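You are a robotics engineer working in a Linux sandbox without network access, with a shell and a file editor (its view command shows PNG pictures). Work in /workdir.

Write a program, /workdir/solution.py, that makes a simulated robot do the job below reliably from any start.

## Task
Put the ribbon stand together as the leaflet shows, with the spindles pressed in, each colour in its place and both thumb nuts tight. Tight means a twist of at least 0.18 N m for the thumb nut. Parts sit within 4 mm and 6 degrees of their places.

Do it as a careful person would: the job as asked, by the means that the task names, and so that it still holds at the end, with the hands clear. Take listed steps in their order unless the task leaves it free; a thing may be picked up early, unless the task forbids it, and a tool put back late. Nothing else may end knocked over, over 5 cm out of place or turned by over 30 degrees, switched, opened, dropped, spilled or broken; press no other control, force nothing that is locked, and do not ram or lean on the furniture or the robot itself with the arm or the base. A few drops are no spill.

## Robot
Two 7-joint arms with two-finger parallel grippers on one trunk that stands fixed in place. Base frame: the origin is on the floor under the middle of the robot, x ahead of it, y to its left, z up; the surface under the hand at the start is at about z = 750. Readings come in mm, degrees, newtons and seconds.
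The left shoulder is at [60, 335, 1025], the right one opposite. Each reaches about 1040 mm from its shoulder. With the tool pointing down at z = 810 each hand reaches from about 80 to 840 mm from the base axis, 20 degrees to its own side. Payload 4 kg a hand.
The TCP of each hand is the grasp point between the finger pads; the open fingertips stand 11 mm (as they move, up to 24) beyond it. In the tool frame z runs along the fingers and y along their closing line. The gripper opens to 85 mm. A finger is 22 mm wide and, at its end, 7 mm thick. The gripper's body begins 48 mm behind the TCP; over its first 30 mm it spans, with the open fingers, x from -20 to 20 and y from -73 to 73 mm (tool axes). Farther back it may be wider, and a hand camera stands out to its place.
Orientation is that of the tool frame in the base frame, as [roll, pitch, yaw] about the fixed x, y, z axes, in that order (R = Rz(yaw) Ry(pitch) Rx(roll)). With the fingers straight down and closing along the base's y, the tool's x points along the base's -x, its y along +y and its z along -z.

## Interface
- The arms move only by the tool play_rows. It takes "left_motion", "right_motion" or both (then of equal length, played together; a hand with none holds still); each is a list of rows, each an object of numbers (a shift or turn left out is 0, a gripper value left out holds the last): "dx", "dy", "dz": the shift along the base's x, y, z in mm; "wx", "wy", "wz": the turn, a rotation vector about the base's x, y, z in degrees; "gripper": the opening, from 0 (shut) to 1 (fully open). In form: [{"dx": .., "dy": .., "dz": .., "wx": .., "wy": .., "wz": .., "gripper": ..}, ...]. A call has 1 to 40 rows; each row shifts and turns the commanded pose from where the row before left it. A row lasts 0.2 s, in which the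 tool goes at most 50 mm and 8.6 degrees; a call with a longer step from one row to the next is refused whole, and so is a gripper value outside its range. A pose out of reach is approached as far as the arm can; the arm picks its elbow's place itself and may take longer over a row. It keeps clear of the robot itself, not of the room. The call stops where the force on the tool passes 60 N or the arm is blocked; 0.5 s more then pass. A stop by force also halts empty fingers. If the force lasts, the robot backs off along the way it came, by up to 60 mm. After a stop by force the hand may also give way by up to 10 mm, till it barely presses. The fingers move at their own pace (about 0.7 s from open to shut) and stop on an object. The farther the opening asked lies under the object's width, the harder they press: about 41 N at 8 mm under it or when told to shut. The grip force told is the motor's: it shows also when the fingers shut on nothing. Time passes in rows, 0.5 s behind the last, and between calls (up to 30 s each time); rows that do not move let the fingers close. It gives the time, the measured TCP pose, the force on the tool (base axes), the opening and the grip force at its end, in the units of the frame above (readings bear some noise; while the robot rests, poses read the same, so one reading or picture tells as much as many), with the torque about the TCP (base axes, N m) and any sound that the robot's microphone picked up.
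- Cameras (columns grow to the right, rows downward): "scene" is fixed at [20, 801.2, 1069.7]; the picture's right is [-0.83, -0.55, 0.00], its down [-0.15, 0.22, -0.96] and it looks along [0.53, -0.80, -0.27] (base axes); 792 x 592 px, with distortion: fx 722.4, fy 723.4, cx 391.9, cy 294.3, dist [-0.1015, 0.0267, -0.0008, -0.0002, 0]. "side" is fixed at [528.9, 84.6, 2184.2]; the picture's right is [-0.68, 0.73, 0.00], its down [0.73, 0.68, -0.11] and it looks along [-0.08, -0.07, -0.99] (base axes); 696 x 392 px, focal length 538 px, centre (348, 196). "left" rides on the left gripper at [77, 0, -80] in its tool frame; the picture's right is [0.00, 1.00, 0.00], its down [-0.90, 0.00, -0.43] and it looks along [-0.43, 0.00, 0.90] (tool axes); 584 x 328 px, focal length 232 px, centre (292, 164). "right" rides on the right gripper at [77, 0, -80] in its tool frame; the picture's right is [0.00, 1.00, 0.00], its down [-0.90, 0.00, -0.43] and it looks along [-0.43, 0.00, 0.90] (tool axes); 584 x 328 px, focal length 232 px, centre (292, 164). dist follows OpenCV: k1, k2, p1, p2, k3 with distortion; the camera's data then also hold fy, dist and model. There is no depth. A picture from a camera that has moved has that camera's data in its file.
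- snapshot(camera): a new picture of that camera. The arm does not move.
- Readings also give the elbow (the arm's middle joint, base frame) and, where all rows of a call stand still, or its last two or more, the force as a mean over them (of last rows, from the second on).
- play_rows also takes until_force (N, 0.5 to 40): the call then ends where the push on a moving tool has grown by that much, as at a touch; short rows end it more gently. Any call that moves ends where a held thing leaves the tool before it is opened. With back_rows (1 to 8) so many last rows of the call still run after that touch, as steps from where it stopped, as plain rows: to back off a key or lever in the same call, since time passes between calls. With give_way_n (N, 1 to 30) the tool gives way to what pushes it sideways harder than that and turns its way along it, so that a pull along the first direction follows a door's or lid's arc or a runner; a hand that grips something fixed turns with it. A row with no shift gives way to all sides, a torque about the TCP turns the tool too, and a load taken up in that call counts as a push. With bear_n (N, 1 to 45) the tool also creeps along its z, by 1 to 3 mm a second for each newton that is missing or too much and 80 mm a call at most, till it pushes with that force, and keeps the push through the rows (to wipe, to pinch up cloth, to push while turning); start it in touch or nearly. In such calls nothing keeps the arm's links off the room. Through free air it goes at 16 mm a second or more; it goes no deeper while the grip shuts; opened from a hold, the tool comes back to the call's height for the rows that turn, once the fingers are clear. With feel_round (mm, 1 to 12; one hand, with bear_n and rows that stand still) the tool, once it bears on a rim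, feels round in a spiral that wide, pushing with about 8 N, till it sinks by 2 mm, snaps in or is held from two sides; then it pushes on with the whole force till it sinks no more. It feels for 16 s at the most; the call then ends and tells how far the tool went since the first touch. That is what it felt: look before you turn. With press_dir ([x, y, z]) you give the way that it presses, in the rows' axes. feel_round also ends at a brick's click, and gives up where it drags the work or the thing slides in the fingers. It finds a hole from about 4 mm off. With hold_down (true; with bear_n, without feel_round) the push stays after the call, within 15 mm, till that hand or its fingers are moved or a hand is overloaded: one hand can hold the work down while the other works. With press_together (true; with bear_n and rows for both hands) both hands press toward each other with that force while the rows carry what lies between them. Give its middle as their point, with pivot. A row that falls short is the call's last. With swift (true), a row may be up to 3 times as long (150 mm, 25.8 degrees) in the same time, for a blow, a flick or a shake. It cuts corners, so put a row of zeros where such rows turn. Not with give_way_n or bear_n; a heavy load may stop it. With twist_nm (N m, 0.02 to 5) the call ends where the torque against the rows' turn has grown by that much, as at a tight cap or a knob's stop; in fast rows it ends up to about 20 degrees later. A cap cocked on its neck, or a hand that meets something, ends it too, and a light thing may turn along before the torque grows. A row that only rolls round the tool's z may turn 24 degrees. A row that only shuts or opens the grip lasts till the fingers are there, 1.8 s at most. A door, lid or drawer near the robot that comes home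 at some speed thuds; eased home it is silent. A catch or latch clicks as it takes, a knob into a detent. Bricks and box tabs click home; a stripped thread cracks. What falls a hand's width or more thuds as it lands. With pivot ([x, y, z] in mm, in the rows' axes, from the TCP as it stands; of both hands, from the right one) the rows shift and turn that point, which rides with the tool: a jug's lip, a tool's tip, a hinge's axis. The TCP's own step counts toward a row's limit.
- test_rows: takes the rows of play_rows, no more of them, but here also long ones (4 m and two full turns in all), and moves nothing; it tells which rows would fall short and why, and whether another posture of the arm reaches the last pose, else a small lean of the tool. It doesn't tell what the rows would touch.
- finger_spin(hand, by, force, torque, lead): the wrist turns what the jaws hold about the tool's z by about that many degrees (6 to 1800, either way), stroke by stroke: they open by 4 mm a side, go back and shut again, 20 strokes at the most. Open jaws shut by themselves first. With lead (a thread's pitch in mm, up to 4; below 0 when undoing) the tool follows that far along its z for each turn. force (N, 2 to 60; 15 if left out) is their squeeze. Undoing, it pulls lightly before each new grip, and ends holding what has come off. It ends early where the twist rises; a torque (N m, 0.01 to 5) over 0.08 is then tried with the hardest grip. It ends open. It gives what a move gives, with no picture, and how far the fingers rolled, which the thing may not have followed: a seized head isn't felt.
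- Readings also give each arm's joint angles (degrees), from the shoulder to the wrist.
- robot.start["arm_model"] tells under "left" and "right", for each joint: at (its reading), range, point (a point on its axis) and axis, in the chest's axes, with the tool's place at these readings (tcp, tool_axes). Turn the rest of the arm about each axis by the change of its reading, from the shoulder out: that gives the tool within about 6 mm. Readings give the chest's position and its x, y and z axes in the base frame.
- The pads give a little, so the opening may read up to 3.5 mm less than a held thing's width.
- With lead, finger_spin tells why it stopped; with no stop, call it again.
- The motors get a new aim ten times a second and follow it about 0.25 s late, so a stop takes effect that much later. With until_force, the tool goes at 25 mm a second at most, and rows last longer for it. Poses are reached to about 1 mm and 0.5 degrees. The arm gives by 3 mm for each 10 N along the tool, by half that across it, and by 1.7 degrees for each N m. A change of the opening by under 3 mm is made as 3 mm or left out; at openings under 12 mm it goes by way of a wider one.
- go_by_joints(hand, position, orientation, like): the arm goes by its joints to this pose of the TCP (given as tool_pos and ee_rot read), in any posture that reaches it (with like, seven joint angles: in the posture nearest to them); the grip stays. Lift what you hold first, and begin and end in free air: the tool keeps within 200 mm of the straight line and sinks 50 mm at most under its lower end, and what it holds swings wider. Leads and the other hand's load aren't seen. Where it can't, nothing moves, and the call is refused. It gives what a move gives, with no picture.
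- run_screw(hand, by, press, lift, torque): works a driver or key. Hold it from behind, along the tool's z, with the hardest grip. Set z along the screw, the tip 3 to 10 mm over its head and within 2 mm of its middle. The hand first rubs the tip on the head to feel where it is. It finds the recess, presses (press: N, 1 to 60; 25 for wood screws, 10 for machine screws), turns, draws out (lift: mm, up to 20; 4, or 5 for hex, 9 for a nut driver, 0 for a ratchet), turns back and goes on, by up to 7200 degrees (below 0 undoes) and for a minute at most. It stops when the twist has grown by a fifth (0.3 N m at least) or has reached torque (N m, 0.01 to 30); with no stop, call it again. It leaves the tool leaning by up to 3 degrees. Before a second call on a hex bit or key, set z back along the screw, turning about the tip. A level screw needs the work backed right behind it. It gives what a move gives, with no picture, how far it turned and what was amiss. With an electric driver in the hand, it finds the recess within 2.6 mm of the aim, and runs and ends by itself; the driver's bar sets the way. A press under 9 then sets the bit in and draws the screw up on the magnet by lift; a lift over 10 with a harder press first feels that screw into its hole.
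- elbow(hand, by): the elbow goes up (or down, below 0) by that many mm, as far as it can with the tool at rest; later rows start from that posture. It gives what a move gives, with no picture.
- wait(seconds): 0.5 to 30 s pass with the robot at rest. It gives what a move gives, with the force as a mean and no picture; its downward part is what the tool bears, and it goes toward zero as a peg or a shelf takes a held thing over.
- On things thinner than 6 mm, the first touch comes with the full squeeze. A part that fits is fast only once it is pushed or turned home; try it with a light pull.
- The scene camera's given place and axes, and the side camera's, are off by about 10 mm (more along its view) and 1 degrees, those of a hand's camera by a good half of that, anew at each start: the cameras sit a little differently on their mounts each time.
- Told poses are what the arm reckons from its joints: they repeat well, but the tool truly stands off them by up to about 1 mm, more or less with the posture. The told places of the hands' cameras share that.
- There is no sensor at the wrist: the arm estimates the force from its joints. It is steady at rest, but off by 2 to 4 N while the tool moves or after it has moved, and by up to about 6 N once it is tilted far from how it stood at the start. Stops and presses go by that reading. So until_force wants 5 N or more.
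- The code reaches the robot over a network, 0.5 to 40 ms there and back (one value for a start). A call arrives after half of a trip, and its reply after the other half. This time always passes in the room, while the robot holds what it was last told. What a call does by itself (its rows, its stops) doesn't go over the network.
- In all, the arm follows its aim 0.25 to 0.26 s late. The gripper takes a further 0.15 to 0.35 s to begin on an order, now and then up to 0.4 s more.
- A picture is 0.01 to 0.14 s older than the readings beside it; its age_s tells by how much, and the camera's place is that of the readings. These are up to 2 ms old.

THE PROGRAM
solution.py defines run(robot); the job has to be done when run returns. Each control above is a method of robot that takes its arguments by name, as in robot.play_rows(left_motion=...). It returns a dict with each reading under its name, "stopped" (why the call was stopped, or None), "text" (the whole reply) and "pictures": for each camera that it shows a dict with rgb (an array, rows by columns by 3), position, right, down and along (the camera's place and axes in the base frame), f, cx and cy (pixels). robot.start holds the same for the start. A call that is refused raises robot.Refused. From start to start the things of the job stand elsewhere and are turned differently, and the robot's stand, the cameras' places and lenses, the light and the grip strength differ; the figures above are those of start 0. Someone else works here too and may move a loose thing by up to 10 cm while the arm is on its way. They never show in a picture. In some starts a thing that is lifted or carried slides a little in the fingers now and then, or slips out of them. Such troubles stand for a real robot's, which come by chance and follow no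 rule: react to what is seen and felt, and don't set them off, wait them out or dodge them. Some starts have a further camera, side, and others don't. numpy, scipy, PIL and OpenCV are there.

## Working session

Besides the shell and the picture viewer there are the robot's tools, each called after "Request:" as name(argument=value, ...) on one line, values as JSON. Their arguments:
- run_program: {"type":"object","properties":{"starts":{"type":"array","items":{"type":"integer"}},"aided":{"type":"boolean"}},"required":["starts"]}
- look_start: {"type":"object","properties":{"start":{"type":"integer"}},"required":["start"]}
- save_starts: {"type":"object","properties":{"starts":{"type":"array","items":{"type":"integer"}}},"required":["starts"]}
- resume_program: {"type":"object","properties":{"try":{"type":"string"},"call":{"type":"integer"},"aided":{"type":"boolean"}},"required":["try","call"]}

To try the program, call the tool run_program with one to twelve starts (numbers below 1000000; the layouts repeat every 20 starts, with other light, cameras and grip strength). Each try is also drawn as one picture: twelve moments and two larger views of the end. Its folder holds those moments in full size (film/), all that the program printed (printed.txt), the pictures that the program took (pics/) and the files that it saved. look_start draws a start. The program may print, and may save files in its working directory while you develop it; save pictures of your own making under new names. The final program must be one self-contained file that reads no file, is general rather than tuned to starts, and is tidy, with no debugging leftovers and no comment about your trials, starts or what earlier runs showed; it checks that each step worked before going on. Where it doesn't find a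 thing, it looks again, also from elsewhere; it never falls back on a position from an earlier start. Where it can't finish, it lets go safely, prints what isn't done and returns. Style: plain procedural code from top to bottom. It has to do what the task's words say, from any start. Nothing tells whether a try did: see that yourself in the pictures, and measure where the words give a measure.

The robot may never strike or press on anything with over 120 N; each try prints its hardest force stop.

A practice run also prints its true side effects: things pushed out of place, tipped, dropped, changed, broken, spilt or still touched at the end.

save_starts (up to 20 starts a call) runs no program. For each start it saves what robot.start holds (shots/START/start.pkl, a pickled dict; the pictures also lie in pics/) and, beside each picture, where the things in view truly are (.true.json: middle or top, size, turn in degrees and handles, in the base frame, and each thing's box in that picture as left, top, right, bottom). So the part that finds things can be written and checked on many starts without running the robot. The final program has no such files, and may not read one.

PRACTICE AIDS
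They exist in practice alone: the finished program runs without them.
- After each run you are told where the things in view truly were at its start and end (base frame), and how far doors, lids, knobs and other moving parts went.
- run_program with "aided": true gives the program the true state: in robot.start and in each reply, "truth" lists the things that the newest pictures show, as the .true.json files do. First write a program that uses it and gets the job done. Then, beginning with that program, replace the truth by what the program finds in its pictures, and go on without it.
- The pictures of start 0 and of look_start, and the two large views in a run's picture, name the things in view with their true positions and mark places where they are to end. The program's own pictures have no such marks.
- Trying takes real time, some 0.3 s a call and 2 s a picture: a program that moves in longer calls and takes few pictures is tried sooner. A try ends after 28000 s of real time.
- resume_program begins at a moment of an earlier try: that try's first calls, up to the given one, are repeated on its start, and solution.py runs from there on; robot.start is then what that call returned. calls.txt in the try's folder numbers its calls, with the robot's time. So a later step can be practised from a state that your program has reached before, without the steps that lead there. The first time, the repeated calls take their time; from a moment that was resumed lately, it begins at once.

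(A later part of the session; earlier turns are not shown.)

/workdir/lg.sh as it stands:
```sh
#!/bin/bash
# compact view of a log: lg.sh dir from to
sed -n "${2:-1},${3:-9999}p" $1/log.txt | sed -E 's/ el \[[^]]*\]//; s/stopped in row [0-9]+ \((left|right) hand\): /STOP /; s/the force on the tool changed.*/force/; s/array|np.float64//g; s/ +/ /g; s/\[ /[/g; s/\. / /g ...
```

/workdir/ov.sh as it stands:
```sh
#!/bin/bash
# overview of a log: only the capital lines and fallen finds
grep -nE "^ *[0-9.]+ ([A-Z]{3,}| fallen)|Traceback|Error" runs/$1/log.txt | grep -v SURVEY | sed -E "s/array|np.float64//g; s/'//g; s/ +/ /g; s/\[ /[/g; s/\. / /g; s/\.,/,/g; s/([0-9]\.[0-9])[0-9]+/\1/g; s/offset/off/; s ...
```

```bash
cd /workdir; ./ov.sh 021_start80; echo; ./ov.sh 021_start87; echo; ./ov.sh 021_start94
```

```text
32: 54.8 PLAN spindle 1 {hand: left, off: 0, lean: 0, take -28.9 0 , rise: (0.0), cost: (0.1), leave -36.2 0 , drop: (0.0)}
44: 81.0 TAKE spindle 1 held
49: 88.3 DROP spindle 1 down [532.9 82.1 801.8]
54: 91.0 SEATED spindle 1 True placed q0.6 n105 vs truth [0 -0.1 -1.5] tilt 0
65: 109.6 FAST spindle 1 True
66: 109.6 PLAN spindle 2 {hand: left, off: 0, lean: 0, take -30.2 0 , rise: (0.0), cost: (0.1), leave -27.2 0 , drop: (0.0)}
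80: 127.6 TAKE spindle 2 held
83: 131.8 DROP spindle 2 carry [532.5 93.6 899.1]
85: 132.5 SEARCH spindle 2
94: 141.8 fallen spindle [(([479, 59, 786.]), 106, 0.5, 429, vs truth [-0.1 -0.4 -0.3] tilt 105), (([479, 59, 786.]), 106, 0.5, 429, vs truth [-0.1 -0.3 -0.7] tilt 105)]
95: 141.8 PLAN spindle 2 None
96: 141.8 PLAN spindle 2 {hand: left, off: 15, lean: -105.6, take 46  0 , rise: (2.4), cost: (5.8), goal: ([355 , 445.6, 761.9]), leave -90  -12.6, drop: (7.6)}
97: 141.8 PLAN spindle 2 {hand: left, off: 0, lean: 59.0, take 90  -34 , rise: (8.8), cost: (10.3), leave -3.2 59 , drop: (0.0)}
109: 180.0 TAKE spindle 2 held
117: 196.4 SETDOWN spindle 2 loose
118: 196.4 PLAN spindle 2 {hand: left, off: 0, lean: 59.0, take 90  -34 , rise: (8.8), cost: (10.3), leave -3.2 59 , drop: (0.0)}
130: 215.3 TAKE spindle 2 held
152: 254.6 PLACE spindle 2 held False
161: 264.4 PLACE spindle 2 lost False
171: 270.9 SEATED spindle 2 False lost q0.2 n313 vs truth [-60 -18.1 46.5] tilt 106
172: 270.9 SEARCH spindle 2
182: 283.8 fallen spindle [(([538, 3, 785.]), 106, 0.6, 487, vs truth [0.3 0.6 -1.2] tilt 106), (([538, 3, 785.]), 106, 0.5, 487, vs truth [0.3 0.6 -1.2] tilt 106)]
183: 283.8 PLAN spindle 2 None
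184: 283.8 PLAN spindle 2 {hand: left, off: 0, lean: 105.7, take 15.7 -0 , rise: (0.0), cost: (3.0), goal: ([490 , 465.6, 761.9]), leave 90  12.7, drop: (6.8)}
185: 283.8 PLAN spindle 2 {hand: left, off: 0, lean: 59.0, take 90  -34 , rise: (8.8), cost: (10.4), leave -3.3 59 , drop: (0.0)}
194: 320.7 TAKE spindle 2 loose
195: 320.7 PLAN spindle 2 None
196: 320.7 PLAN spindle 2 {hand: left, off: 0, lean: 105.7, take 15.6 -0 , rise: (0.0), cost: (3.0), goal: ([490 , 465.6, 761.9]), leave 90  12.7, drop: (6.8)}
197: 320.7 PLAN spindle 2 {hand: left, off: 0, lean: 59.0, take 90  -34 , rise: (8.8), cost: (10.4), leave -3.3 59 , drop: (0.0)}
210: 337.2 TAKE spindle 2 held
218: 359.4 SETDOWN spindle 2 held
226: 372.6 SETDOWN spindle 2 loose

32: 51.6 PLAN spindle 1 {hand: left, off: 0, lean: 0, take -30.5 0 , rise: (0.0), cost: (0.1), leave -39.8 0 , drop: (0.0)}
44: 78.4 TAKE spindle 1 held
50: 88.1 SETDOWN spindle 1 loose
62: 97.5 TAKE spindle 1 held
63: 97.5 SLIDE spindle 1 19.6
77: 110.4 PLACE spindle 1 held False
94: 128.3 PLACE spindle 1 placed True
99: 130.8 SEATED spindle 1 True placed q0.6 n105 vs truth [0.3 -0.1 -0.5] tilt 0
100: 130.8 PLAN spindle 2 {hand: left, off: 0, lean: 8, take -20  8 , rise: (0.0), cost: (1.3), leave -22.3 8 , drop: (0.0)}
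112: 143.5 TAKE spindle 2 held
115: 146.8 DROP spindle 2 carry [630.3 251 899 ]
117: 147.5 SEARCH spindle 2
126: 156.6 fallen spindle [(([599, 259, 758.]), 89, 0.4, 446, vs truth [0.4 -0.7 -4.2] tilt 93)]
135: 189.3 fallen spindle [(([595, 265, 768.]), 92, 0.4, 394, vs truth [-3.1 4.9 2.7] tilt 93), (([595, 264, 768.]), 92, 0.4, 394, vs truth [-3.2 4.6 2.7] tilt 93)]
145: 224.4 fallen spindle [(([673, -403, 774.]), 94, 0.5, 341, vs truth [42.9 -425.5 -47.6] tilt 0), (([791, -293, 777.]), 94, 0.5, 314, vs truth [98.3 -373.7 -43.5] tilt
146: 224.4 PLAN spindle 2 {hand: right, off: -15, lean: 60.3, take 87.3 -34 , rise: (7.1), cost: (13.7), leave 62.3 60.3, drop: (0.0)}
160: 264.9 TAKE spindle 2 loose
161: 264.9 PLAN spindle 2 {hand: right, off: 0, lean: 60.3, take 89.3 -34 , rise: (9.0), cost: (17.8), leave 62.3 60.3, drop: (0.0)}
162: 264.9 PLAN spindle 2 {hand: right, off: 0, lean: -94.3, take -90.7 0 , rise: (4.1), cost: (3.6), goal: ([560 , -584.4, 761.9]), leave -90  -1.3, drop: (5.0)}
163: 264.9 PLAN spindle 2 {hand: right, off: -30, lean: 59.0, take 90  -34 , rise: (7.2), cost: (12.1), leave 62.3 59 , drop: (0.0)}
171: 278.2 TAKE spindle 2 loose
172: 278.2 PLAN spindle 2 {hand: right, off: 0, lean: 60.3, take 86.1 -34 , rise: (8.2), cost: (12.0), leave 62.3 60.3, drop: (0.0)}
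186: 300.3 TAKE spindle 2 loose
187: 300.3 PLAN spindle 2 {hand: right, off: 0, lean: 60.3, take 85.1 -34 , rise: (8.2), cost: (15.5), leave 62.3 60.3, drop: (0.0)}
200: 316.9 TAKE spindle 2 loose
201: 316.9 PLAN spindle 2 {hand: right, off: 15, lean: 60.3, take 87.1 -34 , rise: (9.4), cost: (18.3), leave 62.3 60.3, drop: (0.0)}
202: 316.9 PLAN spindle 2 {hand: right, off: 0, lean: -94.3, take -92.9 0 , rise: (4.1), cost: (2.2), goal: ([560 , -584.4, 761.9]), leave -90  -1.3, drop: (5.0)}
203: 316.9 PLAN spindle 2 {hand: right, off: -30, lean: 59.0, take 90  -34 , rise: (7.2), cost: (12.1), leave 62.3 59 , drop: (0.0)}
217: 339.2 TAKE spindle 2 loose
218: 339.2 PLAN spindle 2 {hand: right, off: 15, lean: 60.3, take 86.9 -34 , rise: (9.4), cost: (20.1), leave 62.3 60.3, drop: (0.0)}
219: 339.2 PLAN spindle 2 {hand: right, off: 0, lean: 94.3, take 86.9 -0 , rise: (4.1), cost: (4.7), goal: ([560 , -584.4, 761.9]), leave 90  1.3, drop: (5.0)}
220: 339.2 PLAN spindle 2 {hand: right, off: -30, lean: 59.0, take 90  -34 , rise: (7.2), cost: (12.1), leave 62.3 59 , drop: (0.0)}
234: 361.3 TAKE spindle 2 loose
235: 361.3 PLAN spindle 2 {hand: right, off: 15, lean: 60.3, take 87.8 -34 , rise: (9.4), cost: (19.6), leave 62.3 60.3, drop: (0.0)}
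236: 361.3 PLAN spindle 2 {hand: right, off: -30, lean: -94.3, take -92.2 0 , rise: (1.9), cost: (5.2), goal: ([560 , -584.4, 761.9]), leave -90  -1.3, drop: (3.4)}
237: 361.3 PLAN spindle 2 {hand: right, off: -30, lean: 59.0, take 90  -34 , rise: (7.2), cost: (12.1), leave 62.3 59 , drop: (0.0)}
251: 382.8 TAKE spindle 2 loose
252: 382.8 PLAN spindle 2 {hand: right, off: 15, lean: 60.3, take 90  -34 , rise: (9.4), cost: (19.3), leave 62.3 60.3, drop: (0.0)}
253: 382.8 PLAN spindle 2 {hand: right, off: 27, lean: -94.3, take -90  0 , rise: (6.2), cost: (5.7), goal: ([560 , -584.4, 761.9]), leave -90  -1.3, drop: (6.4)}
254: 382.8 PLAN spindle 2 {hand: right, off: -30, lean: 59.0, take 90  -34 , rise: (7.2), cost: (12.1), leave 62.3 59 , drop: (0.0)}
262: 391.3 TAKE spindle 2 loose
263: 391.3 PLAN spindle 2 {hand: right, off: -30, lean: 60.3, take 83.9 -34 , rise: (6.0), cost: (17.1), leave 62.3 60.3, drop: (0.0)}
264: 391.3 PLAN spindle 2 {hand: right, off: 27, lean: -94.3, take -96.1 0 , rise: (6.2), cost: (5.7), goal: ([560 , -584.4, 761.9]), leave -90  -1.3, drop: (6.4)}
265: 391.3 PLAN spindle 2 {hand: right, off: -30, lean: 59.0, take 90  -34 , rise: (7.2), cost: (12.1), leave 62.3 59 , drop: (0.0)}
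279: 410.0 TAKE spindle 2 loose
280: 410.0 PLAN spindle 2 {hand: right, off: -30, lean: 60.3, take 84  -34 , rise: (6.0), cost: (17.3), leave 62.3 60.3, drop: (0.0)}
281: 410.0 PLAN spindle 2 {hand: right, off: 0, lean: 94.3, take 84  -0 , rise: (4.1), cost: (6.2), goal: ([560 , -584.4, 761.9]), leave 90  1.3, drop: (5.0)}
282: 410.0 PLAN spindle 2 {hand: right, off: -30, lean: 59.0, take 90  -34 , rise: (7.2), cost: (12.1), leave 62.3 59 , drop: (0.0)}
296: 431.9 TAKE spindle 2 loose
297: 431.9 PLAN spindle 2 {hand: right, off: -30, lean: 60.3, take 88.7 -34 , rise: (6.0), cost: (16.1), leave 62.3 60.3, drop: (0.0)}
298: 431.9 PLAN spindle 2 {hand: right, off: -30, lean: 94.3, take 88.7 -0 , rise: (1.9), cost: (6.9), goal: ([560 , -584.4, 761.9]), leave 90  1.3, drop: (3.4)}
299: 431.9 PLAN spindle 2 {hand: right, off: -30, lean: 59.0, take 90  -34 , rise: (7.2), cost: (12.1), leave 62.3 59 , drop: (0.0)}
310: 446.1 TAKE spindle 2 loose
311: 446.1 PLAN spindle 2 {hand: right, off: -30, lean: 60.3, take 88.1 -34 , rise: (6.0), cost: (16.4), leave 62.3 60.3, drop: (0.0)}
312: 446.1 PLAN spindle 2 {hand: right, off: 0, lean: -70.3, take -91.9 24 , rise: (7.6), cost: (7.4), goal: ([560 , -584.4, 761.9]), leave -90  22.7, drop: (8.0)}
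313: 446.1 PLAN spindle 2 {hand: right, off: -30, lean: 59.0, take 90  -34 , rise: (7.2), cost: (12.1), leave 62.3 59 , drop: (0.0)}
321: 458.9 TAKE spindle 2 loose
322: 458.9 PLAN spindle 2 {hand: right, off: -30, lean: 60.3, take 86.3 -34 , rise: (6.0), cost: (17.4), leave 62.3 60.3, drop: (0.0)}
323: 458.9 PLAN spindle 2 {hand: right, off: 0, lean: -70.3, take -93.7 24 , rise: (7.6), cost: (7.6), goal: ([560 , -584.4, 761.9]), leave -90  22.7, drop: (8.0)}
324: 458.9 PLAN spindle 2 {hand: right, off: -30, lean: 59.0, take 90  -34 , rise: (7.2), cost: (12.1), leave 62.3 59 , drop: (0.0)}
338: 476.7 TAKE spindle 2 loose
339: 476.7 PLAN spindle 2 {hand: right, off: 15, lean: 60.3, take 87.6 -34 , rise: (9.4), cost: (18.2), leave 62.3 60.3, drop: (0.0)}
340: 476.7 PLAN spindle 2 {hand: right, off: 0, lean: -118.3, take -92.4 -24 , rise: (7.6), cost: (8.3), goal: ([560 , -584.4, 761.9]), leave -90  -25.3, drop: (8.3)}
341: 476.7 PLAN spindle 2 {hand: right, off: -30, lean: 59.0, take 90  -34 , rise: (7.2), cost: (12.1), leave 62.3 59 , drop: (0.0)}
355: 494.9 TAKE spindle 2 loose

32: 52.2 PLAN spindle 1 {hand: left, off: 0, lean: 0, take -31.3 0 , rise: (0.0), cost: (1.5), leave -34  0 , drop: (0.0)}
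44: 78.7 TAKE spindle 1 held
47: 82.8 DROP spindle 1 carry [684.2 175.1 898.3]
49: 83.5 SEARCH spindle 1
58: 92.7 fallen spindle [(([862, 112, 760.]), 91, 0.4, 279, vs truth [-4.6 4.2 -0.2] tilt 93), (([862, 112, 760.]), 91, 0.4, 280, vs truth [-4.7 4.2 -0.2] tilt 93)]
67: 123.5 fallen spindle [(([753, 488, 775.]), 94, 0.4, 477, vs truth [65.3 94.8 -41.7] tilt 0), (([757, 437, 775.]), 91, 0.4, 469, vs truth [66.4 43.5 -38.9] tilt 0)]
77: 159.4 fallen spindle []
87: 196.8 fallen spindle [(([863, 112, 765.]), 92, 0.5, 238, vs truth [-4.4 4 4.9] tilt 93), (([863, 112, 765.]), 92, 0.5, 238, vs truth [-4.4 4 4.9] tilt 93)]
96: 228.9 fallen spindle [(([616, 490, 757.]), 90, 0.4, 471, vs truth [-130.8 36.5 -55.2] tilt 0), (([616, 490, 757.]), 90, 0.4, 471, vs truth [-130.9 36.5 -55.2] tilt 0)
106: 261.5 fallen spindle []
116: 295.7 fallen spindle [(([675, 384, 770.]), 0, 0.4, 177, vs truth [-13 -13.8 17 ] tilt 0)]
117: 295.7 PLAN spindle 1 None
118: 295.7 PLAN spindle 1 None
119: 295.7 PLAN spindle 1 None
120: 295.7 PLAN spindle 1 None
121: 295.7 PLAN spindle 1 None
122: 295.7 PLAN spindle 1 None
123: 295.7 PLAN spindle 1 None
124: 295.7 PLAN spindle 1 None
125: 295.7 PLAN spindle 1 None
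126: 295.7 PLAN spindle 1 None
127: 295.7 PLAN spindle 1 None
128: 295.7 PLAN spindle 1 None
129: 295.7 PLAN spindle 1 None
130: 295.7 PLAN spindle 1 None
131: 295.7 PLAN spindle 1 None
132: 295.7 PLAN spindle 1 None
133: 295.7 PLAN spindle 1 None
134: 295.7 PLAN pink {hand: left, off: 0, lean: 0, take 61.4 0 , rise: (0.0), cost: (1.8), goal: ([505, 600, 750.]), leave 54.8 0 , drop: (0.0)}
135: 295.7 PLAN pink {hand: left, off: 0, lean: 0, take -1.2 0 , rise: (0.0), cost: (0.4), leave -42  0 , drop: (0.0)}
143: 323.3 TAKE pink loose
144: 323.3 ROOM spindle 1 True
145: 323.3 PLAN spindle 1 {hand: left, off: 15, lean: 65.7, take 180.7 -24 , rise: (4.5), cost: (12.8), leave 13.9 65.7, drop: (0.0)}
157: 342.6 TAKE spindle 1 loose
158: 342.6 PLAN spindle 1 {hand: left, off: 15, lean: 55.7, take 180.5 -34 , rise: (5.1), cost: (15.5), leave 13.9 55.7, drop: (0.0)}
169: 357.6 TAKE spindle 1 loose
170: 357.6 PLAN spindle 1 {hand: left, off: 27, lean: 55.7, take 180.8 -34 , rise: (5.1), cost: (18.8), leave 13.9 55.7, drop: (0.0)}
171: 357.6 PLAN spindle 1 {hand: left, off: 15, lean: -89.7, take 0.8 -0 , rise: (1.0), cost: (3.7), goal: ([645 , 520.6, 761.9]), leave -90  3.3, drop: (6.1)}
172: 357.6 PLAN spindle 1 None
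173: 357.6 PLAN spindle 1 {hand: left, off: 15, lean: -89.7, take 0.8 -0 , rise: (1.0), cost: (3.0), goal: ([645 , 639.4, 761.9]), leave 90  3.3, drop: (6.1)}
174: 357.6 PLAN spindle 1 None
175: 357.6 PLAN spindle 1 {hand: left, off: 15, lean: -89.7, take 0.8 -0 , rise: (1.0), cost: (2.7), goal: ([687 , 538 , 761.9]), leave -45  3.3, drop: (6.1)}
176: 357.6 PLAN spindle 1 {hand: left, off: 0, lean: 59.0, take 135  -34 , rise: (8.8), cost: (11.4), leave 13.9 59 , drop: (0.0)}
187: 377.6 TAKE spindle 1 loose
188: 377.6 PLAN spindle 1 {hand: left, off: 27, lean: 55.7, take 180.5 -34 , rise: (5.1), cost: (19.1), leave 13.9 55.7, drop: (0.0)}
189: 377.6 PLAN spindle 1 {hand: left, off: 27, lean: 89.7, take 180.5 0 , rise: (1.0), cost: (7.6), goal: ([645 , 520.6, 761.9]), leave 90  -3.3, drop: (6.7)}
190: 377.6 PLAN spindle 1 None
191: 377.6 PLAN spindle 1 {hand: left, off: 27, lean: -89.7, take 0.5 -0 , rise: (1.0), cost: (6.9), goal: ([645 , 639.4, 761.9]), leave 90  3.3, drop: (6.7)}
192: 377.6 PLAN spindle 1 None
193: 377.6 PLAN spindle 1 {hand: left, off: 27, lean: -89.7, take 0.5 -0 , rise: (1.0), cost: (6.7), goal: ([687 , 538 , 761.9]), leave -45  3.3, drop: (6.7)}
194: 377.6 PLAN spindle 1 {hand: left, off: 0, lean: 59.0, take 135  -34 , rise: (8.8), cost: (11.4), leave 13.9 59 , drop: (0.0)}
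205: 393.7 TAKE spindle 1 loose
206: 393.7 PLAN spindle 1 {hand: left, off: 27, lean: 55.7, take 180.7 -34 , rise: (5.1), cost: (19.1), leave 13.9 55.7, drop: (0.0)}
207: 393.7 PLAN spindle 1 {hand: left, off: 27, lean: 89.7, take 180.7 0 , rise: (1.0), cost: (7.6), goal: ([645 , 520.6, 761.9]), leave 90  -3.3, drop: (6.7)}
208: 393.7 PLAN spindle 1 None
209: 393.7 PLAN spindle 1 {hand: left, off: 15, lean: -77.7, take 0.7 12 , rise: (3.1), cost: (10.1), goal: ([645 , 639.4, 761.9]), leave 90  15.3, drop: (8.0)}
210: 393.7 PLAN spindle 1 None
211: 393.7 PLAN spindle 1 {hand: left, off: 27, lean: 89.7, take 180.7 0 , rise: (1.0), cost: (8.0), goal: ([687 , 538 , 761.9]), leave 135  -3.3, drop: (6.7)}
212: 393.7 PLAN spindle 1 {hand: left, off: 0, lean: 59.0, take 135  -34 , rise: (8.8), cost: (11.4), leave 13.9 59 , drop: (0.0)}
223: 413.6 TAKE spindle 1 loose
224: 413.6 PLAN spindle 1 {hand: left, off: 27, lean: 55.7, take 181  -34 , rise: (5.1), cost: (18.8), leave 13.9 55.7, drop: (0.0)}
225: 413.6 PLAN spindle 1 {hand: left, off: 27, lean: -101.7, take 1  -12 , rise: (3.0), cost: (10.9), goal: ([645 , 520.6, 761.9]), leave -90  -8.7, drop: (7.7)}
226: 413.6 PLAN spindle 1 None
227: 413.6 PLAN spindle 1 {hand: left, off: 27, lean: -101.7, take 1  -12 , rise: (3.0), cost: (10.2), goal: ([645 , 639.4, 761.9]), leave 90  -8.7, drop: (7.7)}
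228: 413.6 PLAN spindle 1 None
229: 413.6 PLAN spindle 1 {hand: left, off: 15, lean: -77.7, take 1 12, rise: (3.1), cost: (9.7), goal: ([687 , 538 , 761.9]), leave -45  15.3, drop: (8.0)}
230: 413.6 PLAN spindle 1 {hand: left, off: 0, lean: 59.0, take 135  -34 , rise: (8.8), cost: (11.4), leave 13.9 59 , drop: (0.0)}
241: 433.4 TAKE spindle 1 loose
242: 433.4 PLAN spindle 1 {hand: left, off: 27, lean: 55.7, take 180.6 -34 , rise: (5.1), cost: (18.8), leave 13.9 55.7, drop: (0.0)}
243: 433.4 PLAN spindle 1 {hand: left, off: 15, lean: -113.7, take 0.6 -24 , rise: (7.4), cost: (11.1), goal: ([645 , 520.6, 761.9]), leave -90  -20.7, drop: (8.6)}
244: 433.4 PLAN spindle 1 None
245: 433.4 PLAN spindle 1 {hand: left, off: 15, lean: -113.7, take 0.6 -24 , rise: (7.4), cost: (10.5), goal: ([645 , 639.4, 761.9]), leave 90  -20.7, drop: (8.6)}
246: 433.4 PLAN spindle 1 None
247: 433.4 PLAN spindle 1 {hand: left, off: 15, lean: -113.7, take 0.6 -24 , rise: (7.4), cost: (10.2), goal: ([687 , 538 , 761.9]), leave -45  -20.7, drop: (8.6)}
248: 433.4 PLAN spindle 1 {hand: left, off: 0, lean: 59.0, take 135  -34 , rise: (8.8), cost: (11.4), leave 13.9 59 , drop: (0.0)}
262: 453.2 TAKE spindle 1 loose
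263: 453.2 PLAN spindle 1 {hand: left, off: 27, lean: 55.7, take 181  -34 , rise: (5.1), cost: (18.9), leave 13.9 55.7, drop: (0.0)}
264: 453.2 PLAN spindle 1 {hand: left, off: 15, lean: 89.7, take 181  0 , rise: (1.0), cost: (11.1), goal: ([645 , 520.6, 761.9]), leave 90  -3.3, drop: (6.1)}
265: 453.2 PLAN spindle 1 None
266: 453.2 PLAN spindle 1 {hand: left, off: -30, lean: -89.7, take 1  -0 , rise: (8.1), cost: (11.9), goal: ([645 , 639.4, 761.9]), leave 90  3.3, drop: (3.8)}
267: 453.2 PLAN spindle 1 None
268: 453.2 PLAN spindle 1 {hand: left, off: -30, lean: -89.7, take 1  -0 , rise: (8.1), cost: (11.6), goal: ([687 , 538 , 761.9]), leave -45  3.3, drop: (3.8)}
269: 453.2 PLAN spindle 1 {hand: left, off: 0, lean: 59.0, take 135  -34 , rise: (8.8), cost: (11.4), leave 13.9 59 , drop: (0.0)}
282: 472.4 TAKE spindle 1 loose
283: 472.4 PLAN spindle 1 {hand: left, off: 27, lean: 55.7, take 181  -34 , rise: (5.1), cost: (19.0), leave 13.9 55.7, drop: (0.0)}
284: 472.4 PLAN spindle 1 {hand: left, off: 15, lean: 89.7, take 181  0 , rise: (1.0), cost: (11.0), goal: ([645 , 520.6, 761.9]), leave 90  -3.3, drop: (6.1)}
285: 472.4 PLAN spindle 1 None
286: 472.4 PLAN spindle 1 {hand: left, off: 27, lean: -101.7, take 1  -12 , rise: (3.0), cost: (13.0), goal: ([645 , 639.4, 761.9]), leave 90  -8.7, drop: (7.7)}
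287: 472.4 PLAN spindle 1 None
288: 472.4 PLAN spindle 1 {hand: left, off: 15, lean: 89.7, take 181  0 , rise: (1.0), cost: (11.6), goal: ([687 , 538 , 761.9]), leave 135  -3.3, drop: (6.1)}
289: 472.4 PLAN spindle 1 {hand: left, off: 0, lean: 59.0, take 135  -34 , rise: (8.8), cost: (11.4), leave 13.9 59 , drop: (0.0)}
300: 492.5 TAKE spindle 1 loose
301: 492.5 PLAN spindle 1 {hand: left, off: 27, lean: 55.7, take 180.9 -34 , rise: (5.1), cost: (18.8), leave 13.9 55.7, drop: (0.0)}
302: 492.5 PLAN spindle 1 {hand: left, off: 27, lean: -101.7, take 0.9 -12 , rise: (3.0), cost: (13.6), goal: ([645 , 520.6, 761.9]), leave -90  -8.7, drop: (7.7)}
303: 492.5 PLAN spindle 1 None
304: 492.5 PLAN spindle 1 {hand: left, off: 27, lean: -101.7, take 0.9 -12 , rise: (3.0), cost: (12.8), goal: ([645 , 639.4, 761.9]), leave 90  -8.7, drop: (7.7)}
305: 492.5 PLAN spindle 1 None
306: 492.5 PLAN spindle 1 {hand: left, off: 15, lean: -53.7, take 0.9 36 , rise: (5.2), cost: (12.2), goal: ([687 , 538 , 761.9]), leave -45  39.3, drop: (9.7)}
307: 492.5 PLAN spindle 1 {hand: left, off: 0, lean: 59.0, take 135  -34 , rise: (8.8), cost: (11.4), leave 13.9 59 , drop: (0.0)}
318: 512.7 TAKE spindle 1 loose
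319: 512.7 PLAN spindle 1 {hand: left, off: 27, lean: 55.7, take 181  -34 , rise: (5.1), cost: (18.9), leave 13.9 55.7, drop: (0.0)}
320: 512.7 PLAN spindle 1 {hand: left, off: 27, lean: -101.7, take 1  -12 , rise: (3.0), cost: (13.6), goal: ([645 , 520.6, 761.9]), leave -90  -8.7, drop: (7.7)}
321: 512.7 PLAN spindle 1 None
322: 512.7 PLAN spindle 1 {hand: left, off: 27, lean: -101.7, take 1  -12 , rise: (3.0), cost: (12.9), goal: ([645 , 639.4, 761.9]), leave 90  -8.7, drop: (7.7)}
323: 512.7 PLAN spindle 1 None
324: 512.7 PLAN spindle 1 {hand: left, off: 27, lean: -101.7, take 1  -12 , rise: (3.0), cost: (12.6), goal: ([687 , 538 , 761.9]), leave -45  -8.7, drop: (7.7)}
325: 512.7 PLAN spindle 1 {hand: left, off: 0, lean: 59.0, take 135  -34 , rise: (8.8), cost: (11.4), leave 13.9 59 , drop: (0.0)}
336: 529.5 TAKE spindle 1 loose
337: 529.5 PLAN spindle 1 {hand: left, off: 27, lean: 55.7, take 181.1 -34 , rise: (5.1), cost: (18.8), leave 13.9 55.7, drop: (0.0)}
338: 529.5 PLAN spindle 1 {hand: left, off: 27, lean: 89.7, take 181.1 0 , rise: (1.0), cost: (14.1), goal: ([645 , 520.6, 761.9]), leave 90  -3.3, drop: (6.7)}
339: 529.5 PLAN spindle 1 None
340: 529.5 PLAN spindle 1 {hand: left, off: 15, lean: -77.7, take 1.1 12 , rise: (3.1), cost: (15.5), goal: ([645 , 639.4, 761.9]), leave 90  15.3, drop: (8.0)}
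341: 529.5 PLAN spindle 1 None
342: 529.5 PLAN spindle 1 {hand: left, off: 27, lean: 89.7, take 181.1 0 , rise: (1.0), cost: (14.6), goal: ([687 , 538 , 761.9]), leave 135  -3.3, drop: (6.7)}
343: 529.5 PLAN spindle 1 {hand: left, off: 0, lean: 59.0, take 135  -34 , rise: (8.8), cost: (11.4), leave 13.9 59 , drop: (0.0)}
354: 549.4 TAKE spindle 1 loose
355: 549.4 PLAN spindle 1 {hand: left, off: 27, lean: 55.7, take 180.9 -34 , rise: (5.1), cost: (18.8), leave 13.9 55.7, drop: (0.0)}
356: 549.4 PLAN spindle 1 {hand: left, off: -30, lean: 89.7, take 180.9 0 , rise: (8.1), cost: (14.9), goal: ([645 , 520.6, 761.9]), leave 90  -3.3, drop: (3.8)}
357: 549.4 PLAN spindle 1 None
358: 549.4 PLAN spindle 1 {hand: left, off: 27, lean: -89.7, take 0.9 -0 , rise: (1.0), cost: (15.5), goal: ([645 , 639.4, 761.9]), leave 90  3.3, drop: (6.7)}
359: 549.4 PLAN spindle 1 None
360: 549.4 PLAN spindle 1 {hand: left, off: 15, lean: -65.7, take 0.9 24 , rise: (4.5), cost: (14.7), goal: ([687 , 538 , 761.9]), leave -45  27.3, drop: (9.2)}
361: 549.4 PLAN spindle 1 {hand: left, off: 0, lean: 59.0, take 135  -34 , rise: (8.8), cost: (11.4), leave 13.9 59 , drop: (0.0)}
372: 569.5 TAKE spindle 1 loose
```

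View /workdir/runs/021_start80/film.png

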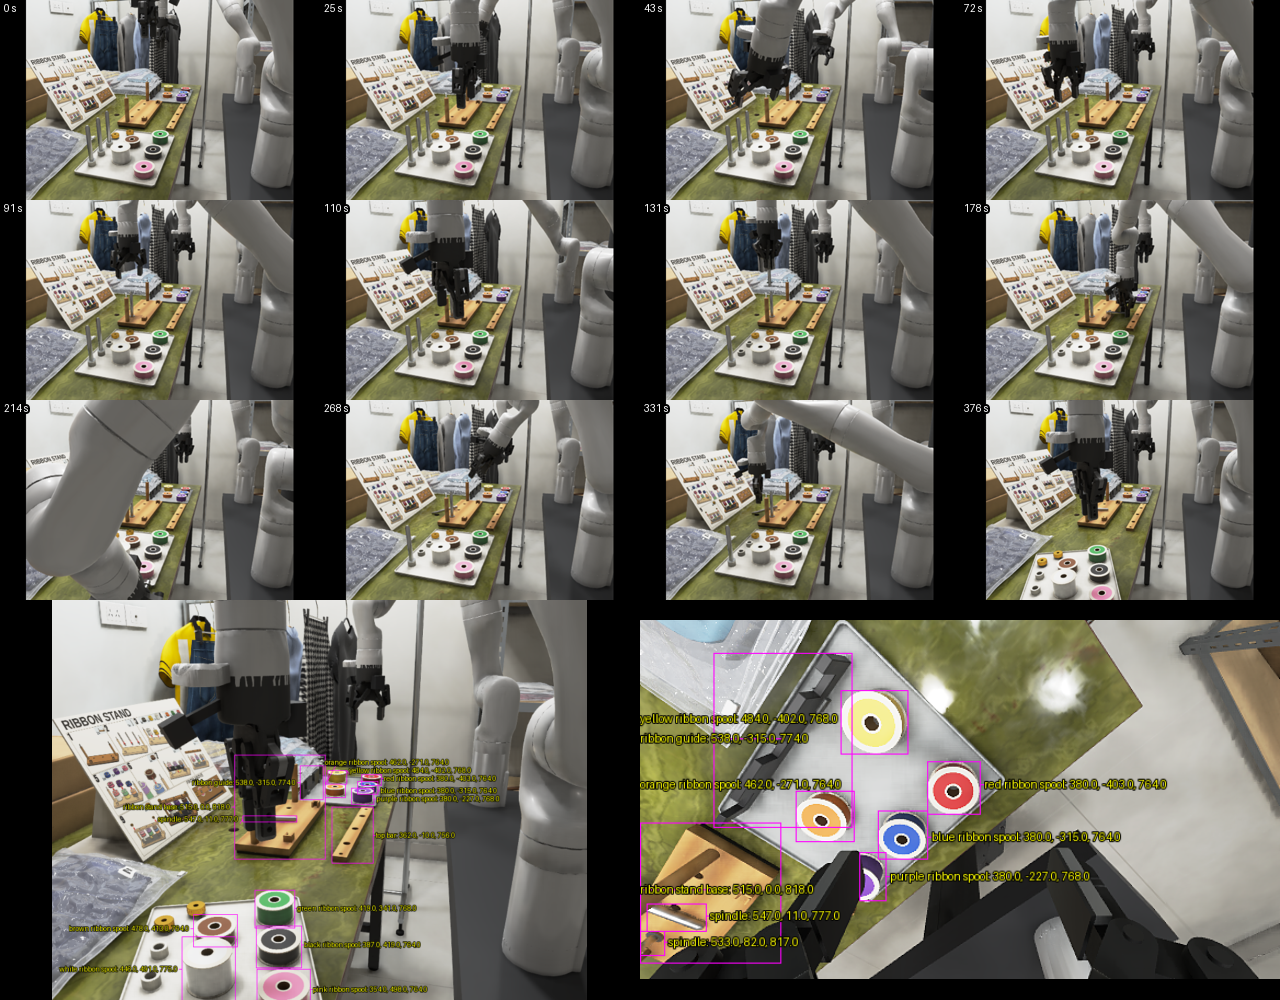

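```bash
cd /workdir; sed -n 205,228p runs/021_start80/log.txt | cut -c1-260; echo; ./lg.sh runs/021_start80 130 171 | cut -c1-170
```

```text
  330.9  spot spindle 2 True [537.5   9.3 785. ] q0.42 q0.42 n231 vs truth [-0.4  6.7 -1.2] tilt 106
  331.8   move l [610.7  29.8 827.6  15.6   0.    0. ] err [-0.  -0.5 -0.4  0.  -0.4  0.3] F [-1.4, -1.6, 0.7] o 28.5 el [  9  65 -54  58  49  77 -70]  
  334.8   move l [610.7  29.8 775.8  15.6   0.    0. ] err [ 0.3  0.3 -0.1  0.   0.1 -0.1] F [-0.5, -1.4, 1.8] o 28.5 el [  8  69 -53  62  52  71 -72] 8 
  335.9   fingers l 0 -> 11.5 Tz 0.05 
  337.2   move l [610.7  29.8 797.8  15.6   0.    0. ] err [ 0.2 -0.5 -0.1  0.   0.1 -0.1] F [-0.8, -1.3, -0.1] o 11.5 el [  8  67 -53  61  50  73 -71]  
  337.2 TAKE spindle 2 held
  339.1   move l [610.8  29.6 945.6  15.6   0.   -0. ] err [-0.1  0.3  0.4  0.   0.1 -0.1] F [-0.9, -1.3, -0.6] o 11.5 el [ 11  58 -57  49  45  90 -65]  
  344.0   move l [490.  542.2 819.9  90.   12.8   0. ] err [ 5.1  1.7 17.7  0.   1.1 -0.7] F [-2.3, -1.7, 31.4] o 12.2 el [ -42   41  -37  101   50   52 -112]  
  345.7   move l [495.1 543.9 945.6  90.   13.9  -0.7] err [ -5.   -2.  -17.6  -0.1  -0.7   1. ] F [-2.4, -2.4, -4.3] o 11.5 el [ -46   34  -43   95   40   64 -102]  
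  347.8   move l [490.  542.2 819.9  90.   12.8   0. ] err [ 4.1 -4.8 19.2 -0.1 -0.1 -0.2] F [-6.5, -10.5, 35.5] o 11.5 el [ -42   41  -38  101   48   52 -111]  
  349.5   move l [ 494.1  537.4 1015.6   89.9   12.7   -0.2] err [ -3.3   4.5 -19.1   0.   -0.4   0.2] F [-0.7, -0.3, -1.2] o 11.5 el [-48  30 -47  88  35  73 -95]  
  354.9   move l [ 510.   335.  1015.6    0.     0.     0. ] err [0.  0.2 0.  0.2 0.1 0. ] F [-1.5, -0.1, 0.2] o 11.5 el [-6 21 -7 86  3 73 -2]  
  359.4   move l [490.  542.2 819.9  90.   12.8   0. ] err [ 0.7 -2.4 19.  -0.1  0.5  0.2] F [-7.8, -8.0, 37.0] o 11.5 el [ -5  36  19 103   2  39 -71]  
  359.4 SETDOWN spindle 2 held
  361.1   move l [490.7 539.8 945.6  89.9  13.3   0.2] err [ -1.    1.2 -18.3  -0.2  -0.4   0. ] F [-1.5, -2.0, 0.8] o 11.5 el [ -4  27  20  97   3  53 -69]  
  365.8   move l [611.1  29.9 825.9  15.6   0.1   0. ] err [ 0.3  0.3 -0.5 -0.1  0.1 -0.2] F [-2.3, -1.8, 0.0] o 11.5 el [ 26  55  -6  61   5  64 -47]  
  366.9   move l [611.1  29.9 775.9  15.6   0.1   0. ] err [ 0.4  0.2 47.2 -0.1  0.  -0.2] F [-2.2, -1.4, -0.1] o 11.5 el [ 26  55  -6  61   5  64 -47] 7 stopped in row 3 (left hand): the force on the tool changed by as much as was asked; the commanded pose no
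  367.9   move l [611.5  30.1 826.1  15.5   0.1  -0.2] err [ 0.1 -0.1 -0.3 -0.   0.1 -0.1] F [-1.7, -1.6, -2.4] o 11.5 el [ 26  55  -6  61   5  64 -47]  
  369.6   move l [611.1  29.9 819.1  15.6   0.1   0. ] err [ 0.2 -0.1  3.9 -0.1  0.   0.3] F [-1.7, -0.8, -1.5] o 11.5 el [ 26  55  -5  60   5  65 -47] 7 stopped in row 5 (left hand): the force on the tool changed by as much as was asked; the commanded pose no
  370.7   fingers l 28 -> 27.5 Tz -0.11 
  372.6   move l [611.3  29.8 929.   15.5   0.1   0.3] err [ 0.3 -0.4  0.5  0.   0.   0. ] F [-0.7, -2.3, 1.8] o 27.5 el [ 27  50  -5  51   4  79 -46]  heard: thud, thud
  372.6 SETDOWN spindle 2 loose
  375.9   move l [400. 430. 944.  45.   0.   0.] err [ 0.   0.6 -0.6 -0.1 -0.  -0.1] F [-2.0, -1.6, 0.2] o 27.5 el [-11  13   7 112  -2  55 -26]  

 215.3 TAKE spindle 2 held
 217.7 move l [355.2 531.3 997.8 89.8 -34 0 ] err [0.1 0.1 -0.4 -0 -0 0 ] F [0.1, -1.1, -1.3] o 11.5 
 222.0 move l [476.2 5.7 990 -3.2 15 0 ] err [-0.9 1.2 -0.4 0.1 -0.2 0 ] F [-0.7, -0.7, -0.3] o 11.5 
 222.0 look 26 l look_round
 222.0 stand True [514.8 -0.2 750 ] -0.01 q0.85 n482 vs truth [-0.2 -0.2 0.5] tilt 0
 223.1 move l [475.8 6.2 1004.2 -3.2 14.9 0 ] err [-0.3 0.5 -0.1 0.1 -0.1 0 ] F [-0.6, -0.8, -1.5] o 11.5 
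 225.9 move l [513.8 0.8 984.2 -3.2 59 0 ] err [-0.6 0.2 -0.4 0.2 -0.3 -0.1] F [-0.5, 1.0, -0.6] o 11.5 
 225.9 look 27 l line_up
 225.9 inhand spindle 2 True shift [0.9 -0.2 -0.5] tilt 0.3 q0.21 n34 vs truth [1.2 0.2 1 ] tilt 2
 225.9 stand True [514.9 -0 750 ] -0.02 q0.82 n150 vs truth [-0.1 -0 0.5] tilt 0
 228.3 move l [513.8 0.8 891.7 -3.2 59 0 ] err [-0.3 0.8 -0.7 -0.3 0.2 0.1] F [-0.1, 1.9, 0.2] o 11.5 
 230.0 move l [513.8 0.8 866.7 -3.2 59 0 ] err [0.1 -0.4 0.2 -0.3 0.2 0.1] F [0.0, 0.3, -0.4] o 11.5 9 
 230.0 look 28 l line_up
 230.0 inhand spindle 2 True shift [0.1 0 -0 ] tilt 0.2 q0.29 n34 vs truth [1.1 0.5 1.3] tilt 1
 230.0 stand True [515.2 0.1 750 ] -0.05 q0.81 n296 vs truth [0.2 0.1 0.5] tilt 0
 231.3 move l [514.1 1 866.8 -3.2 59 0 ] err [-0.3 -0.7 0.1 0.2 0.2 0.1] F [-0.3, 1.0, 0.1] o 11.5 
 232.4 move l [514.1 1 858.6 -3.2 59 0 ] err [-0.6 0 0.1 0.2 -0.3 -0.1] F [-0.8, 0.3, -0.6] o 11.5 9 
 233.6 move l [514.1 1 840.6 -3.2 59 0 ] err [0.4 0.2 15.1 0.3 0.2 -0.1] F [-1.0, 0.5, 0.9] o 11.5 7 STOP force
 234.5 move l [514.5 1.2 858.7 -2.9 59.2 -0.1] err [-0.8 0 -0.1 -0.5 0 -0.1] F [1.2, 0.9, -2.3] o 11.5 
 236.0 move l [514.1 1 851.7 -3.2 59 0 ] err [0.4 -0.6 4.1 -0.1 -0.3 0.2] F [0.5, 1.6, 1.3] o 11.5 7 STOP force
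 253.1 bear l 20 {'feel_round': 7} None [520 2.4 853.3 -4.8 59.4 -0.2] the left tool went since the first touch: [5.5, 1.9, -2.2]
 254.6 move l [520 2.4 929 -4.8 59.4 -0.2] err [-1 2.3 -4.7 0 -0.7 0.3] F [-0.4, 1.8, -2.0] o 12.2 
 254.6 PLACE spindle 2 held False
 256.1 move l [519 4.7 1003.3 -4.7 58.7 0.1] err [-0.4 0 -0.9 -0 0 0.1] F [-0.1, 1.4, -1.2] o 12.2 
 259.1 move l [479.9 -16.5 990 28.7 15 0 ] err [-0.3 0.2 -0.7 -0.2 0.1 0 ] F [-1.6, 0.2, 0.4] o 12.2 
 259.1 look 29 l look_round
 259.1 stand True [515.1 0 750 ] -0.06 q0.84 n487 vs truth [0.1 0 0.5] tilt 0
 260.1 move l [479.8 -16.4 1003.1 28.6 15 0 ] err [0 0.4 -0.1 -0.1 0.1 0 ] F [-2.2, 0.2, -0.5] o 12.2 
 262.6 move l [516.4 -9.4 983.1 28.7 59 0 ] err [-0.4 0.5 -0.9 0 0 -0.1] F [-1.6, 1.2, -0.1] o 0.0 heard: thud STOP the held thing left the tool; the commanded pose is no
 263.7 move l [516.4 -9.4 983.1 28.7 59 0 ] err [-0.1 -0.5 0.3 0 -0.1 -0.2] F [-1.3, 0.9, -0.6] o 0.0 
 264.4 move l [516.4 -9.6 983.2 28.7 59 -0.1] err [-0.1 -0.3 0.1 0 -0.1 -0.1] F [-1.3, 0.8, -0.7] o 0.0 
 264.4 PLACE spindle 2 lost False
 266.1 move l [444.2 -46.1 944 28.7 34 0 ] err [-0.6 0 -0.3 -0.1 0.1 0.2] F [-0.8, 0.5, 0.7] o 85.1 
 266.1 look 30 l look_round
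 266.1 stand True [515.1 -0.1 750 ] -0.08 q0.81 n459 vs truth [0.1 -0.1 0.5] tilt 0
 268.4 move l [437.6 30.1 944 -16.3 34 0 ] err [0.2 -0.2 0.2 -0.1 0.2 -0.1] F [-1.3, -0.5, -1.7] o 85.1 
 268.4 look 31 l look_round
 268.4 stand True [515.1 -0.5 750 ] -0.1 q0.82 n462 vs truth [0.1 -0.5 0.5] tilt 0
 270.9 move l [487 88.4 944 -61.3 34 0 ] err [0.1 -0.3 0.2 0.1 -0.1 0.2] F [-0.2, -0.8, -0.2] o 85.1 
 270.9 look 32 l look_round
 270.9 stand True [515 -0.1 750 ] -0.13 q0.83 n394 vs truth [-0 -0.1 0.5] tilt 0
 270.9 SEATED spindle 2 False lost q0.24 n313 vs truth [-60 -18.1 46.5] tilt 106
```

```bash
cd /workdir; W=150 ./ov.sh 021_start91 | grep -v "None$" | head -50; grep -n "spot spindle" runs/021_start87/log.txt | sed -n 6,14p | cut -c1-140; grep -n "spot spindle" runs/021_start94/log.txt | sed -n 3,8p | cut -c1-140; cat off.py; cat mont.py
```

```text
32: 52.0 PLAN spindle 1 {hand: left, off: 0, lean: 24, take -17  24 , rise: (0.0), cost: (4.1), leave -17.6 24.7, drop: (0.0)}
44: 80.5 TAKE spindle 1 held
49: 88.9 DROP spindle 1 down [761.7 -1.4 856.8]
60: 95.6 SEATED spindle 1 False lost q0.2 n231 vs truth [11 -11.4 -6.5] tilt 19
61: 95.6 SEARCH spindle 1
70: 104.2 fallen spindle []
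79: 136.7 fallen spindle []
89: 170.9 fallen spindle [(([653, -299, 760.]), 92, 0.5, 385, vs truth [-94.4 -251.5 -66 ] tilt 19), (([651, -299, 772.]), 99, 0.4, 358, vs truth [-95
99: 207.4 fallen spindle []
108: 239.4 fallen spindle []
118: 270.4 fallen spindle []
128: 304.5 fallen spindle []
158: 304.5 PLAN orange {hand: right, off: 0, lean: 0, take 31.3 0 , rise: (0.0), cost: (0.0), goal: ([610, -110, 750.]), leave 30.2 0 , drop: (0.0)}
159: 304.5 PLAN orange {hand: right, off: 0, lean: 0, take 30.2 0 , rise: (0.0), cost: (0.0), leave 31.4 0.6, drop: (0.0)}
172: 341.3 TAKE orange held
178: 352.4 SETDOWN orange loose
179: 352.4 ROOM spindle 1 True
205: 352.4 PLAN orange {hand: right, off: 0, lean: 0, take 38.2 0 , rise: (0.0), cost: (0.1), goal: ([535, 120, 750.]), leave 35.8 0 , drop: (0.0)}
206: 352.4 PLAN orange {hand: left, off: 0, lean: 0, take -32.4 0 , rise: (0.0), cost: (0.0), leave -32.6 0.6, drop: (0.0)}
218: 364.6 TAKE orange held
224: 375.9 SETDOWN orange loose
225: 375.9 ROOM spindle 1 True
251: 375.9 ROOM spindle 1 False
252: 375.9 SEARCH spindle 1
261: 386.2 fallen spindle [(([665, -310, 766.]), 92, 0.5, 480, vs truth [-83.6 -381.3 -60.2] tilt 19), (([665, -420, 757.]), 91, 0.4, 475, vs truth [-
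271: 416.6 fallen spindle []
281: 446.3 fallen spindle []
291: 478.3 fallen spindle []
300: 506.5 fallen spindle [(([620, 359, 770.]), 0, 0.4, 174, vs truth [-9.8 9.4 17 ] tilt 0)]
310: 535.8 fallen spindle []
320: 567.9 fallen spindle [(([620, 342, 770.]), 0, 0.4, 178, vs truth [-9.6 -7.9 17 ] tilt 0)]
346: 567.9 PLAN yellow {hand: right, off: 0, lean: 0, take -10.7 0 , rise: (0.0), cost: (0.0), goal: ([530, -525, 750.]), leave -14  0 , drop: (0.0)}
347: 567.9 PLAN yellow {hand: right, off: 0, lean: 8, take 10  8 , rise: (0.0), cost: (1.5), leave 12.2 8.7, drop: (0.0)}
360: 601.0 TAKE yellow held
366: 612.0 SETDOWN yellow loose
367: 612.0 ROOM spindle 1 True
393: 612.0 ROOM spindle 1 False
394: 612.0 SEARCH spindle 1
403: 623.0 fallen spindle [(([666, -439, 758.]), 91, 0.5, 464, vs truth [-81.6 -391.1 -66.8] tilt 19), (([666, -439, 758.]), 91, 0.5, 464, vs truth [-
429: 623.0 ROOM spindle 1 False
430: 623.0 SEARCH spindle 1
439: 653.5 fallen spindle [(([666, -441, 758.]), 93, 0.5, 473, vs truth [-81.6 -393.2 -68.5] tilt 19), (([665, -434, 764.]), 90, 0.4, 474, vs truth [-
449: 686.6 fallen spindle []
459: 716.6 fallen spindle []
469: 749.4 fallen spindle [(([701, 374, 772.]), 96, 0.5, 325, vs truth [71.2 20.1 -47.3] tilt 0), (([701, 375, 763.]), 91, 0.4, 328, vs truth [71.3 20
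478: 778.3 fallen spindle []
488: 807.5 fallen spindle []
498: 840.8 fallen spindle []
524: 840.8 ROOM spindle 1 False
525: 840.8 SEARCH spindle 1
107:  136.7  spot spindle 2 True [630.3 294.7 754. ] q0.62 q0.62 n104 vs truth [ 0.3 -0.3  0.5] tilt 0
149:  249.3  spot spindle 2 True [ 675.1 -402.9  773.9] q0.58 q0.58 n120 vs truth [  43.5 -425.6  -47.6] tilt 0
153:  255.9  spot spindle 2 True [ 675.6 -402.6  773.9] q0.46 q0.46 n230 vs truth [  43.4 -425.3  -47.6] tilt 0
166:  272.2  spot spindle 2 True [ 676.3 -401.3  773.9] q0.57 q0.57 n120 vs truth [  48.  -424.2  -47.6] tilt 0
170:  278.2  spot spindle 2 True [ 677.3 -399.6  773.9] q0.49 q0.49 n240 vs truth [  48.3 -422.4  -47.6] tilt 0
176:  285.9  spot spindle 2 True [ 676.4 -399.2  773.9] q0.62 q0.62 n120 vs truth [  48.3 -422.1  -47.6] tilt 0
180:  292.5  spot spindle 2 True [ 676.3 -399.2  773.9] q0.53 q0.53 n229 vs truth [  48.3 -422.1  -47.6] tilt 0
190:  302.7  spot spindle 2 True [ 678.2 -399.2  773.9] q0.62 q0.62 n120 vs truth [  48.4 -422.   -47.6] tilt 0
194:  309.3  spot spindle 2 True [ 678.5 -399.3  773.9] q0.52 q0.52 n229 vs truth [  48.5 -422.   -47.6] tilt 0
149:  330.1  spot spindle 1 True [615.2 489.9 757.5] q0.44 q0.44 n120 vs truth [-131.3   36.5  -55.2] tilt 0
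153:  337.1  spot spindle 1 True [615.3 490.2 757.5] q0.39 q0.39 n230 vs truth [-131.2   36.7  -55.2] tilt 0
161:  344.9  spot spindle 1 True [615.5 490.8 757.5] q0.39 q0.39 n120 vs truth [-131.    36.9  -55.2] tilt 0
165:  352.2  spot spindle 1 True [615.4 490.9 757.5] q0.36 q0.36 n228 vs truth [-131.    37.   -55.2] tilt 0
179:  365.5  spot spindle 1 True [617.6 490.2 757.5] q0.43 q0.43 n119 vs truth [-128.9   36.8  -55.2] tilt 0
183:  372.2  spot spindle 1 True [617.7 490.2 757.5] q0.39 q0.39 n233 vs truth [-128.8   36.7  -55.2] tilt 0
import pickle,glob,time,numpy as np,cv2
from core import *
import core
from mont import mont
np.set_printoptions(precision=2,suppress=True,linewidth=170)
a=np.arcsin(.43); M0=np.array([[0,1,0],[-np.cos(a),0,-np.sin(a)],[-np.sin(a),0,np.cos(a)]]).T
def load(d):
    s=pickle.load(open(d+'/shots.pkl','rb'))
    for h in HANDS: state['mount'][h]=(np.array([77,0,-80.]),M0)
    things.clear()
    return s
def V(p): return make_view(p['cam'],p,p['pose'],p['opening'])
def truth(s):
    T={}
    for p in s:
        for t in p['truth'] or []: T[t['name'],tuple(t['centre'])]=t
    return list(T.values())
def draw(v,group,scale=2,blockers=None):
    im=cv2.resize(v['rgb'].clip(0,255).astype(np.uint8),None,fx=scale,fy=scale,interpolation=cv2.INTER_CUBIC)
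    cs,_=cv2.findContours((cv2.resize(v['free'],None,fx=scale,fy=scale)>.5).astype(np.uint8),cv2.RETR_LIST,cv2.CHAIN_APPROX_SIMPLE); cv2.drawContours(im,cs,-1,(255,0,255),1)
    for t in group:
        P,_=contour(t,v['eye']); k=visible(P,v,known_things(group))
        for q in project(v,P[k]): cv2.circle(im,tuple((((q+.5)*scale-.5)*16).round().astype(int)),12,(0,255,255),-1,cv2.LINE_AA,4)
    return im
def restore(p):
    import copy
    things.clear(); things.update(copy.deepcopy(p['things'])); state['mount'].update(p['mount'])
    return V(p)
def crop(v,group,point,half=45,scale=6,gamma=1,raw=None):
    c=project(v,point).round().astype(int)
    src=v['rgb'] if raw is None else raw.astype(np.float32)
    im=cv2.getRectSubPix((255*(src/255).clip(0,1)**gamma).astype(np.uint8),(2*half+1,2*half+1),tuple(map(float,c)))
    im=cv2.resize(im,None,fx=scale,fy=scale,interpolation=cv2.INTER_CUBIC)
    for t in group:
        P,_=contour(t,v['eye']); k=visible(P,v,known_things(group))
        for q in project(v,P[k])-c+half: cv2.circle(im,tuple((((q+.5)*scale-.5)*16).round().astype(int)),20,(255,0,0),-1,cv2.LINE_AA,4)
    return im
import cv2,numpy as np
def mont(ims,cols,path,scale=1.0,labels=None):
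    out=[]
    for i,a in enumerate(ims):
        a=np.ascontiguousarray(a)
        if a.dtype!=np.uint8: a=np.clip(a,0,255).astype(np.uint8)
        if a.ndim==2: a=cv2.cvtColor(a,cv2.COLOR_GRAY2RGB)
        if scale!=1: a=cv2.resize(a,None,fx=scale,fy=scale,interpolation=cv2.INTER_CUBIC if scale>1 else cv2.INTER_AREA)
        a=a.copy()
        t=str(labels[i]) if labels is not None else str(i)
        cv2.putText(a,t,(4,14),cv2.FONT_HERSHEY_SIMPLEX,0.45,(0,0,0),3); cv2.putText(a,t,(4,14),cv2.FONT_HERSHEY_SIMPLEX,0.45,(255,255,0),1)
        out.append(a)
    H=max(a.shape[0] for a in out); W=max(a.shape[1] for a in out)
    rows=(len(out)+cols-1)//cols
    M=np.zeros((rows*H,cols*W,3),np.uint8)
    for i,a in enumerate(out): M[i//cols*H:i//cols*H+a.shape[0],i%cols*W:i%cols*W+a.shape[1]]=a
    cv2.imwrite(path,M[...,::-1])
```

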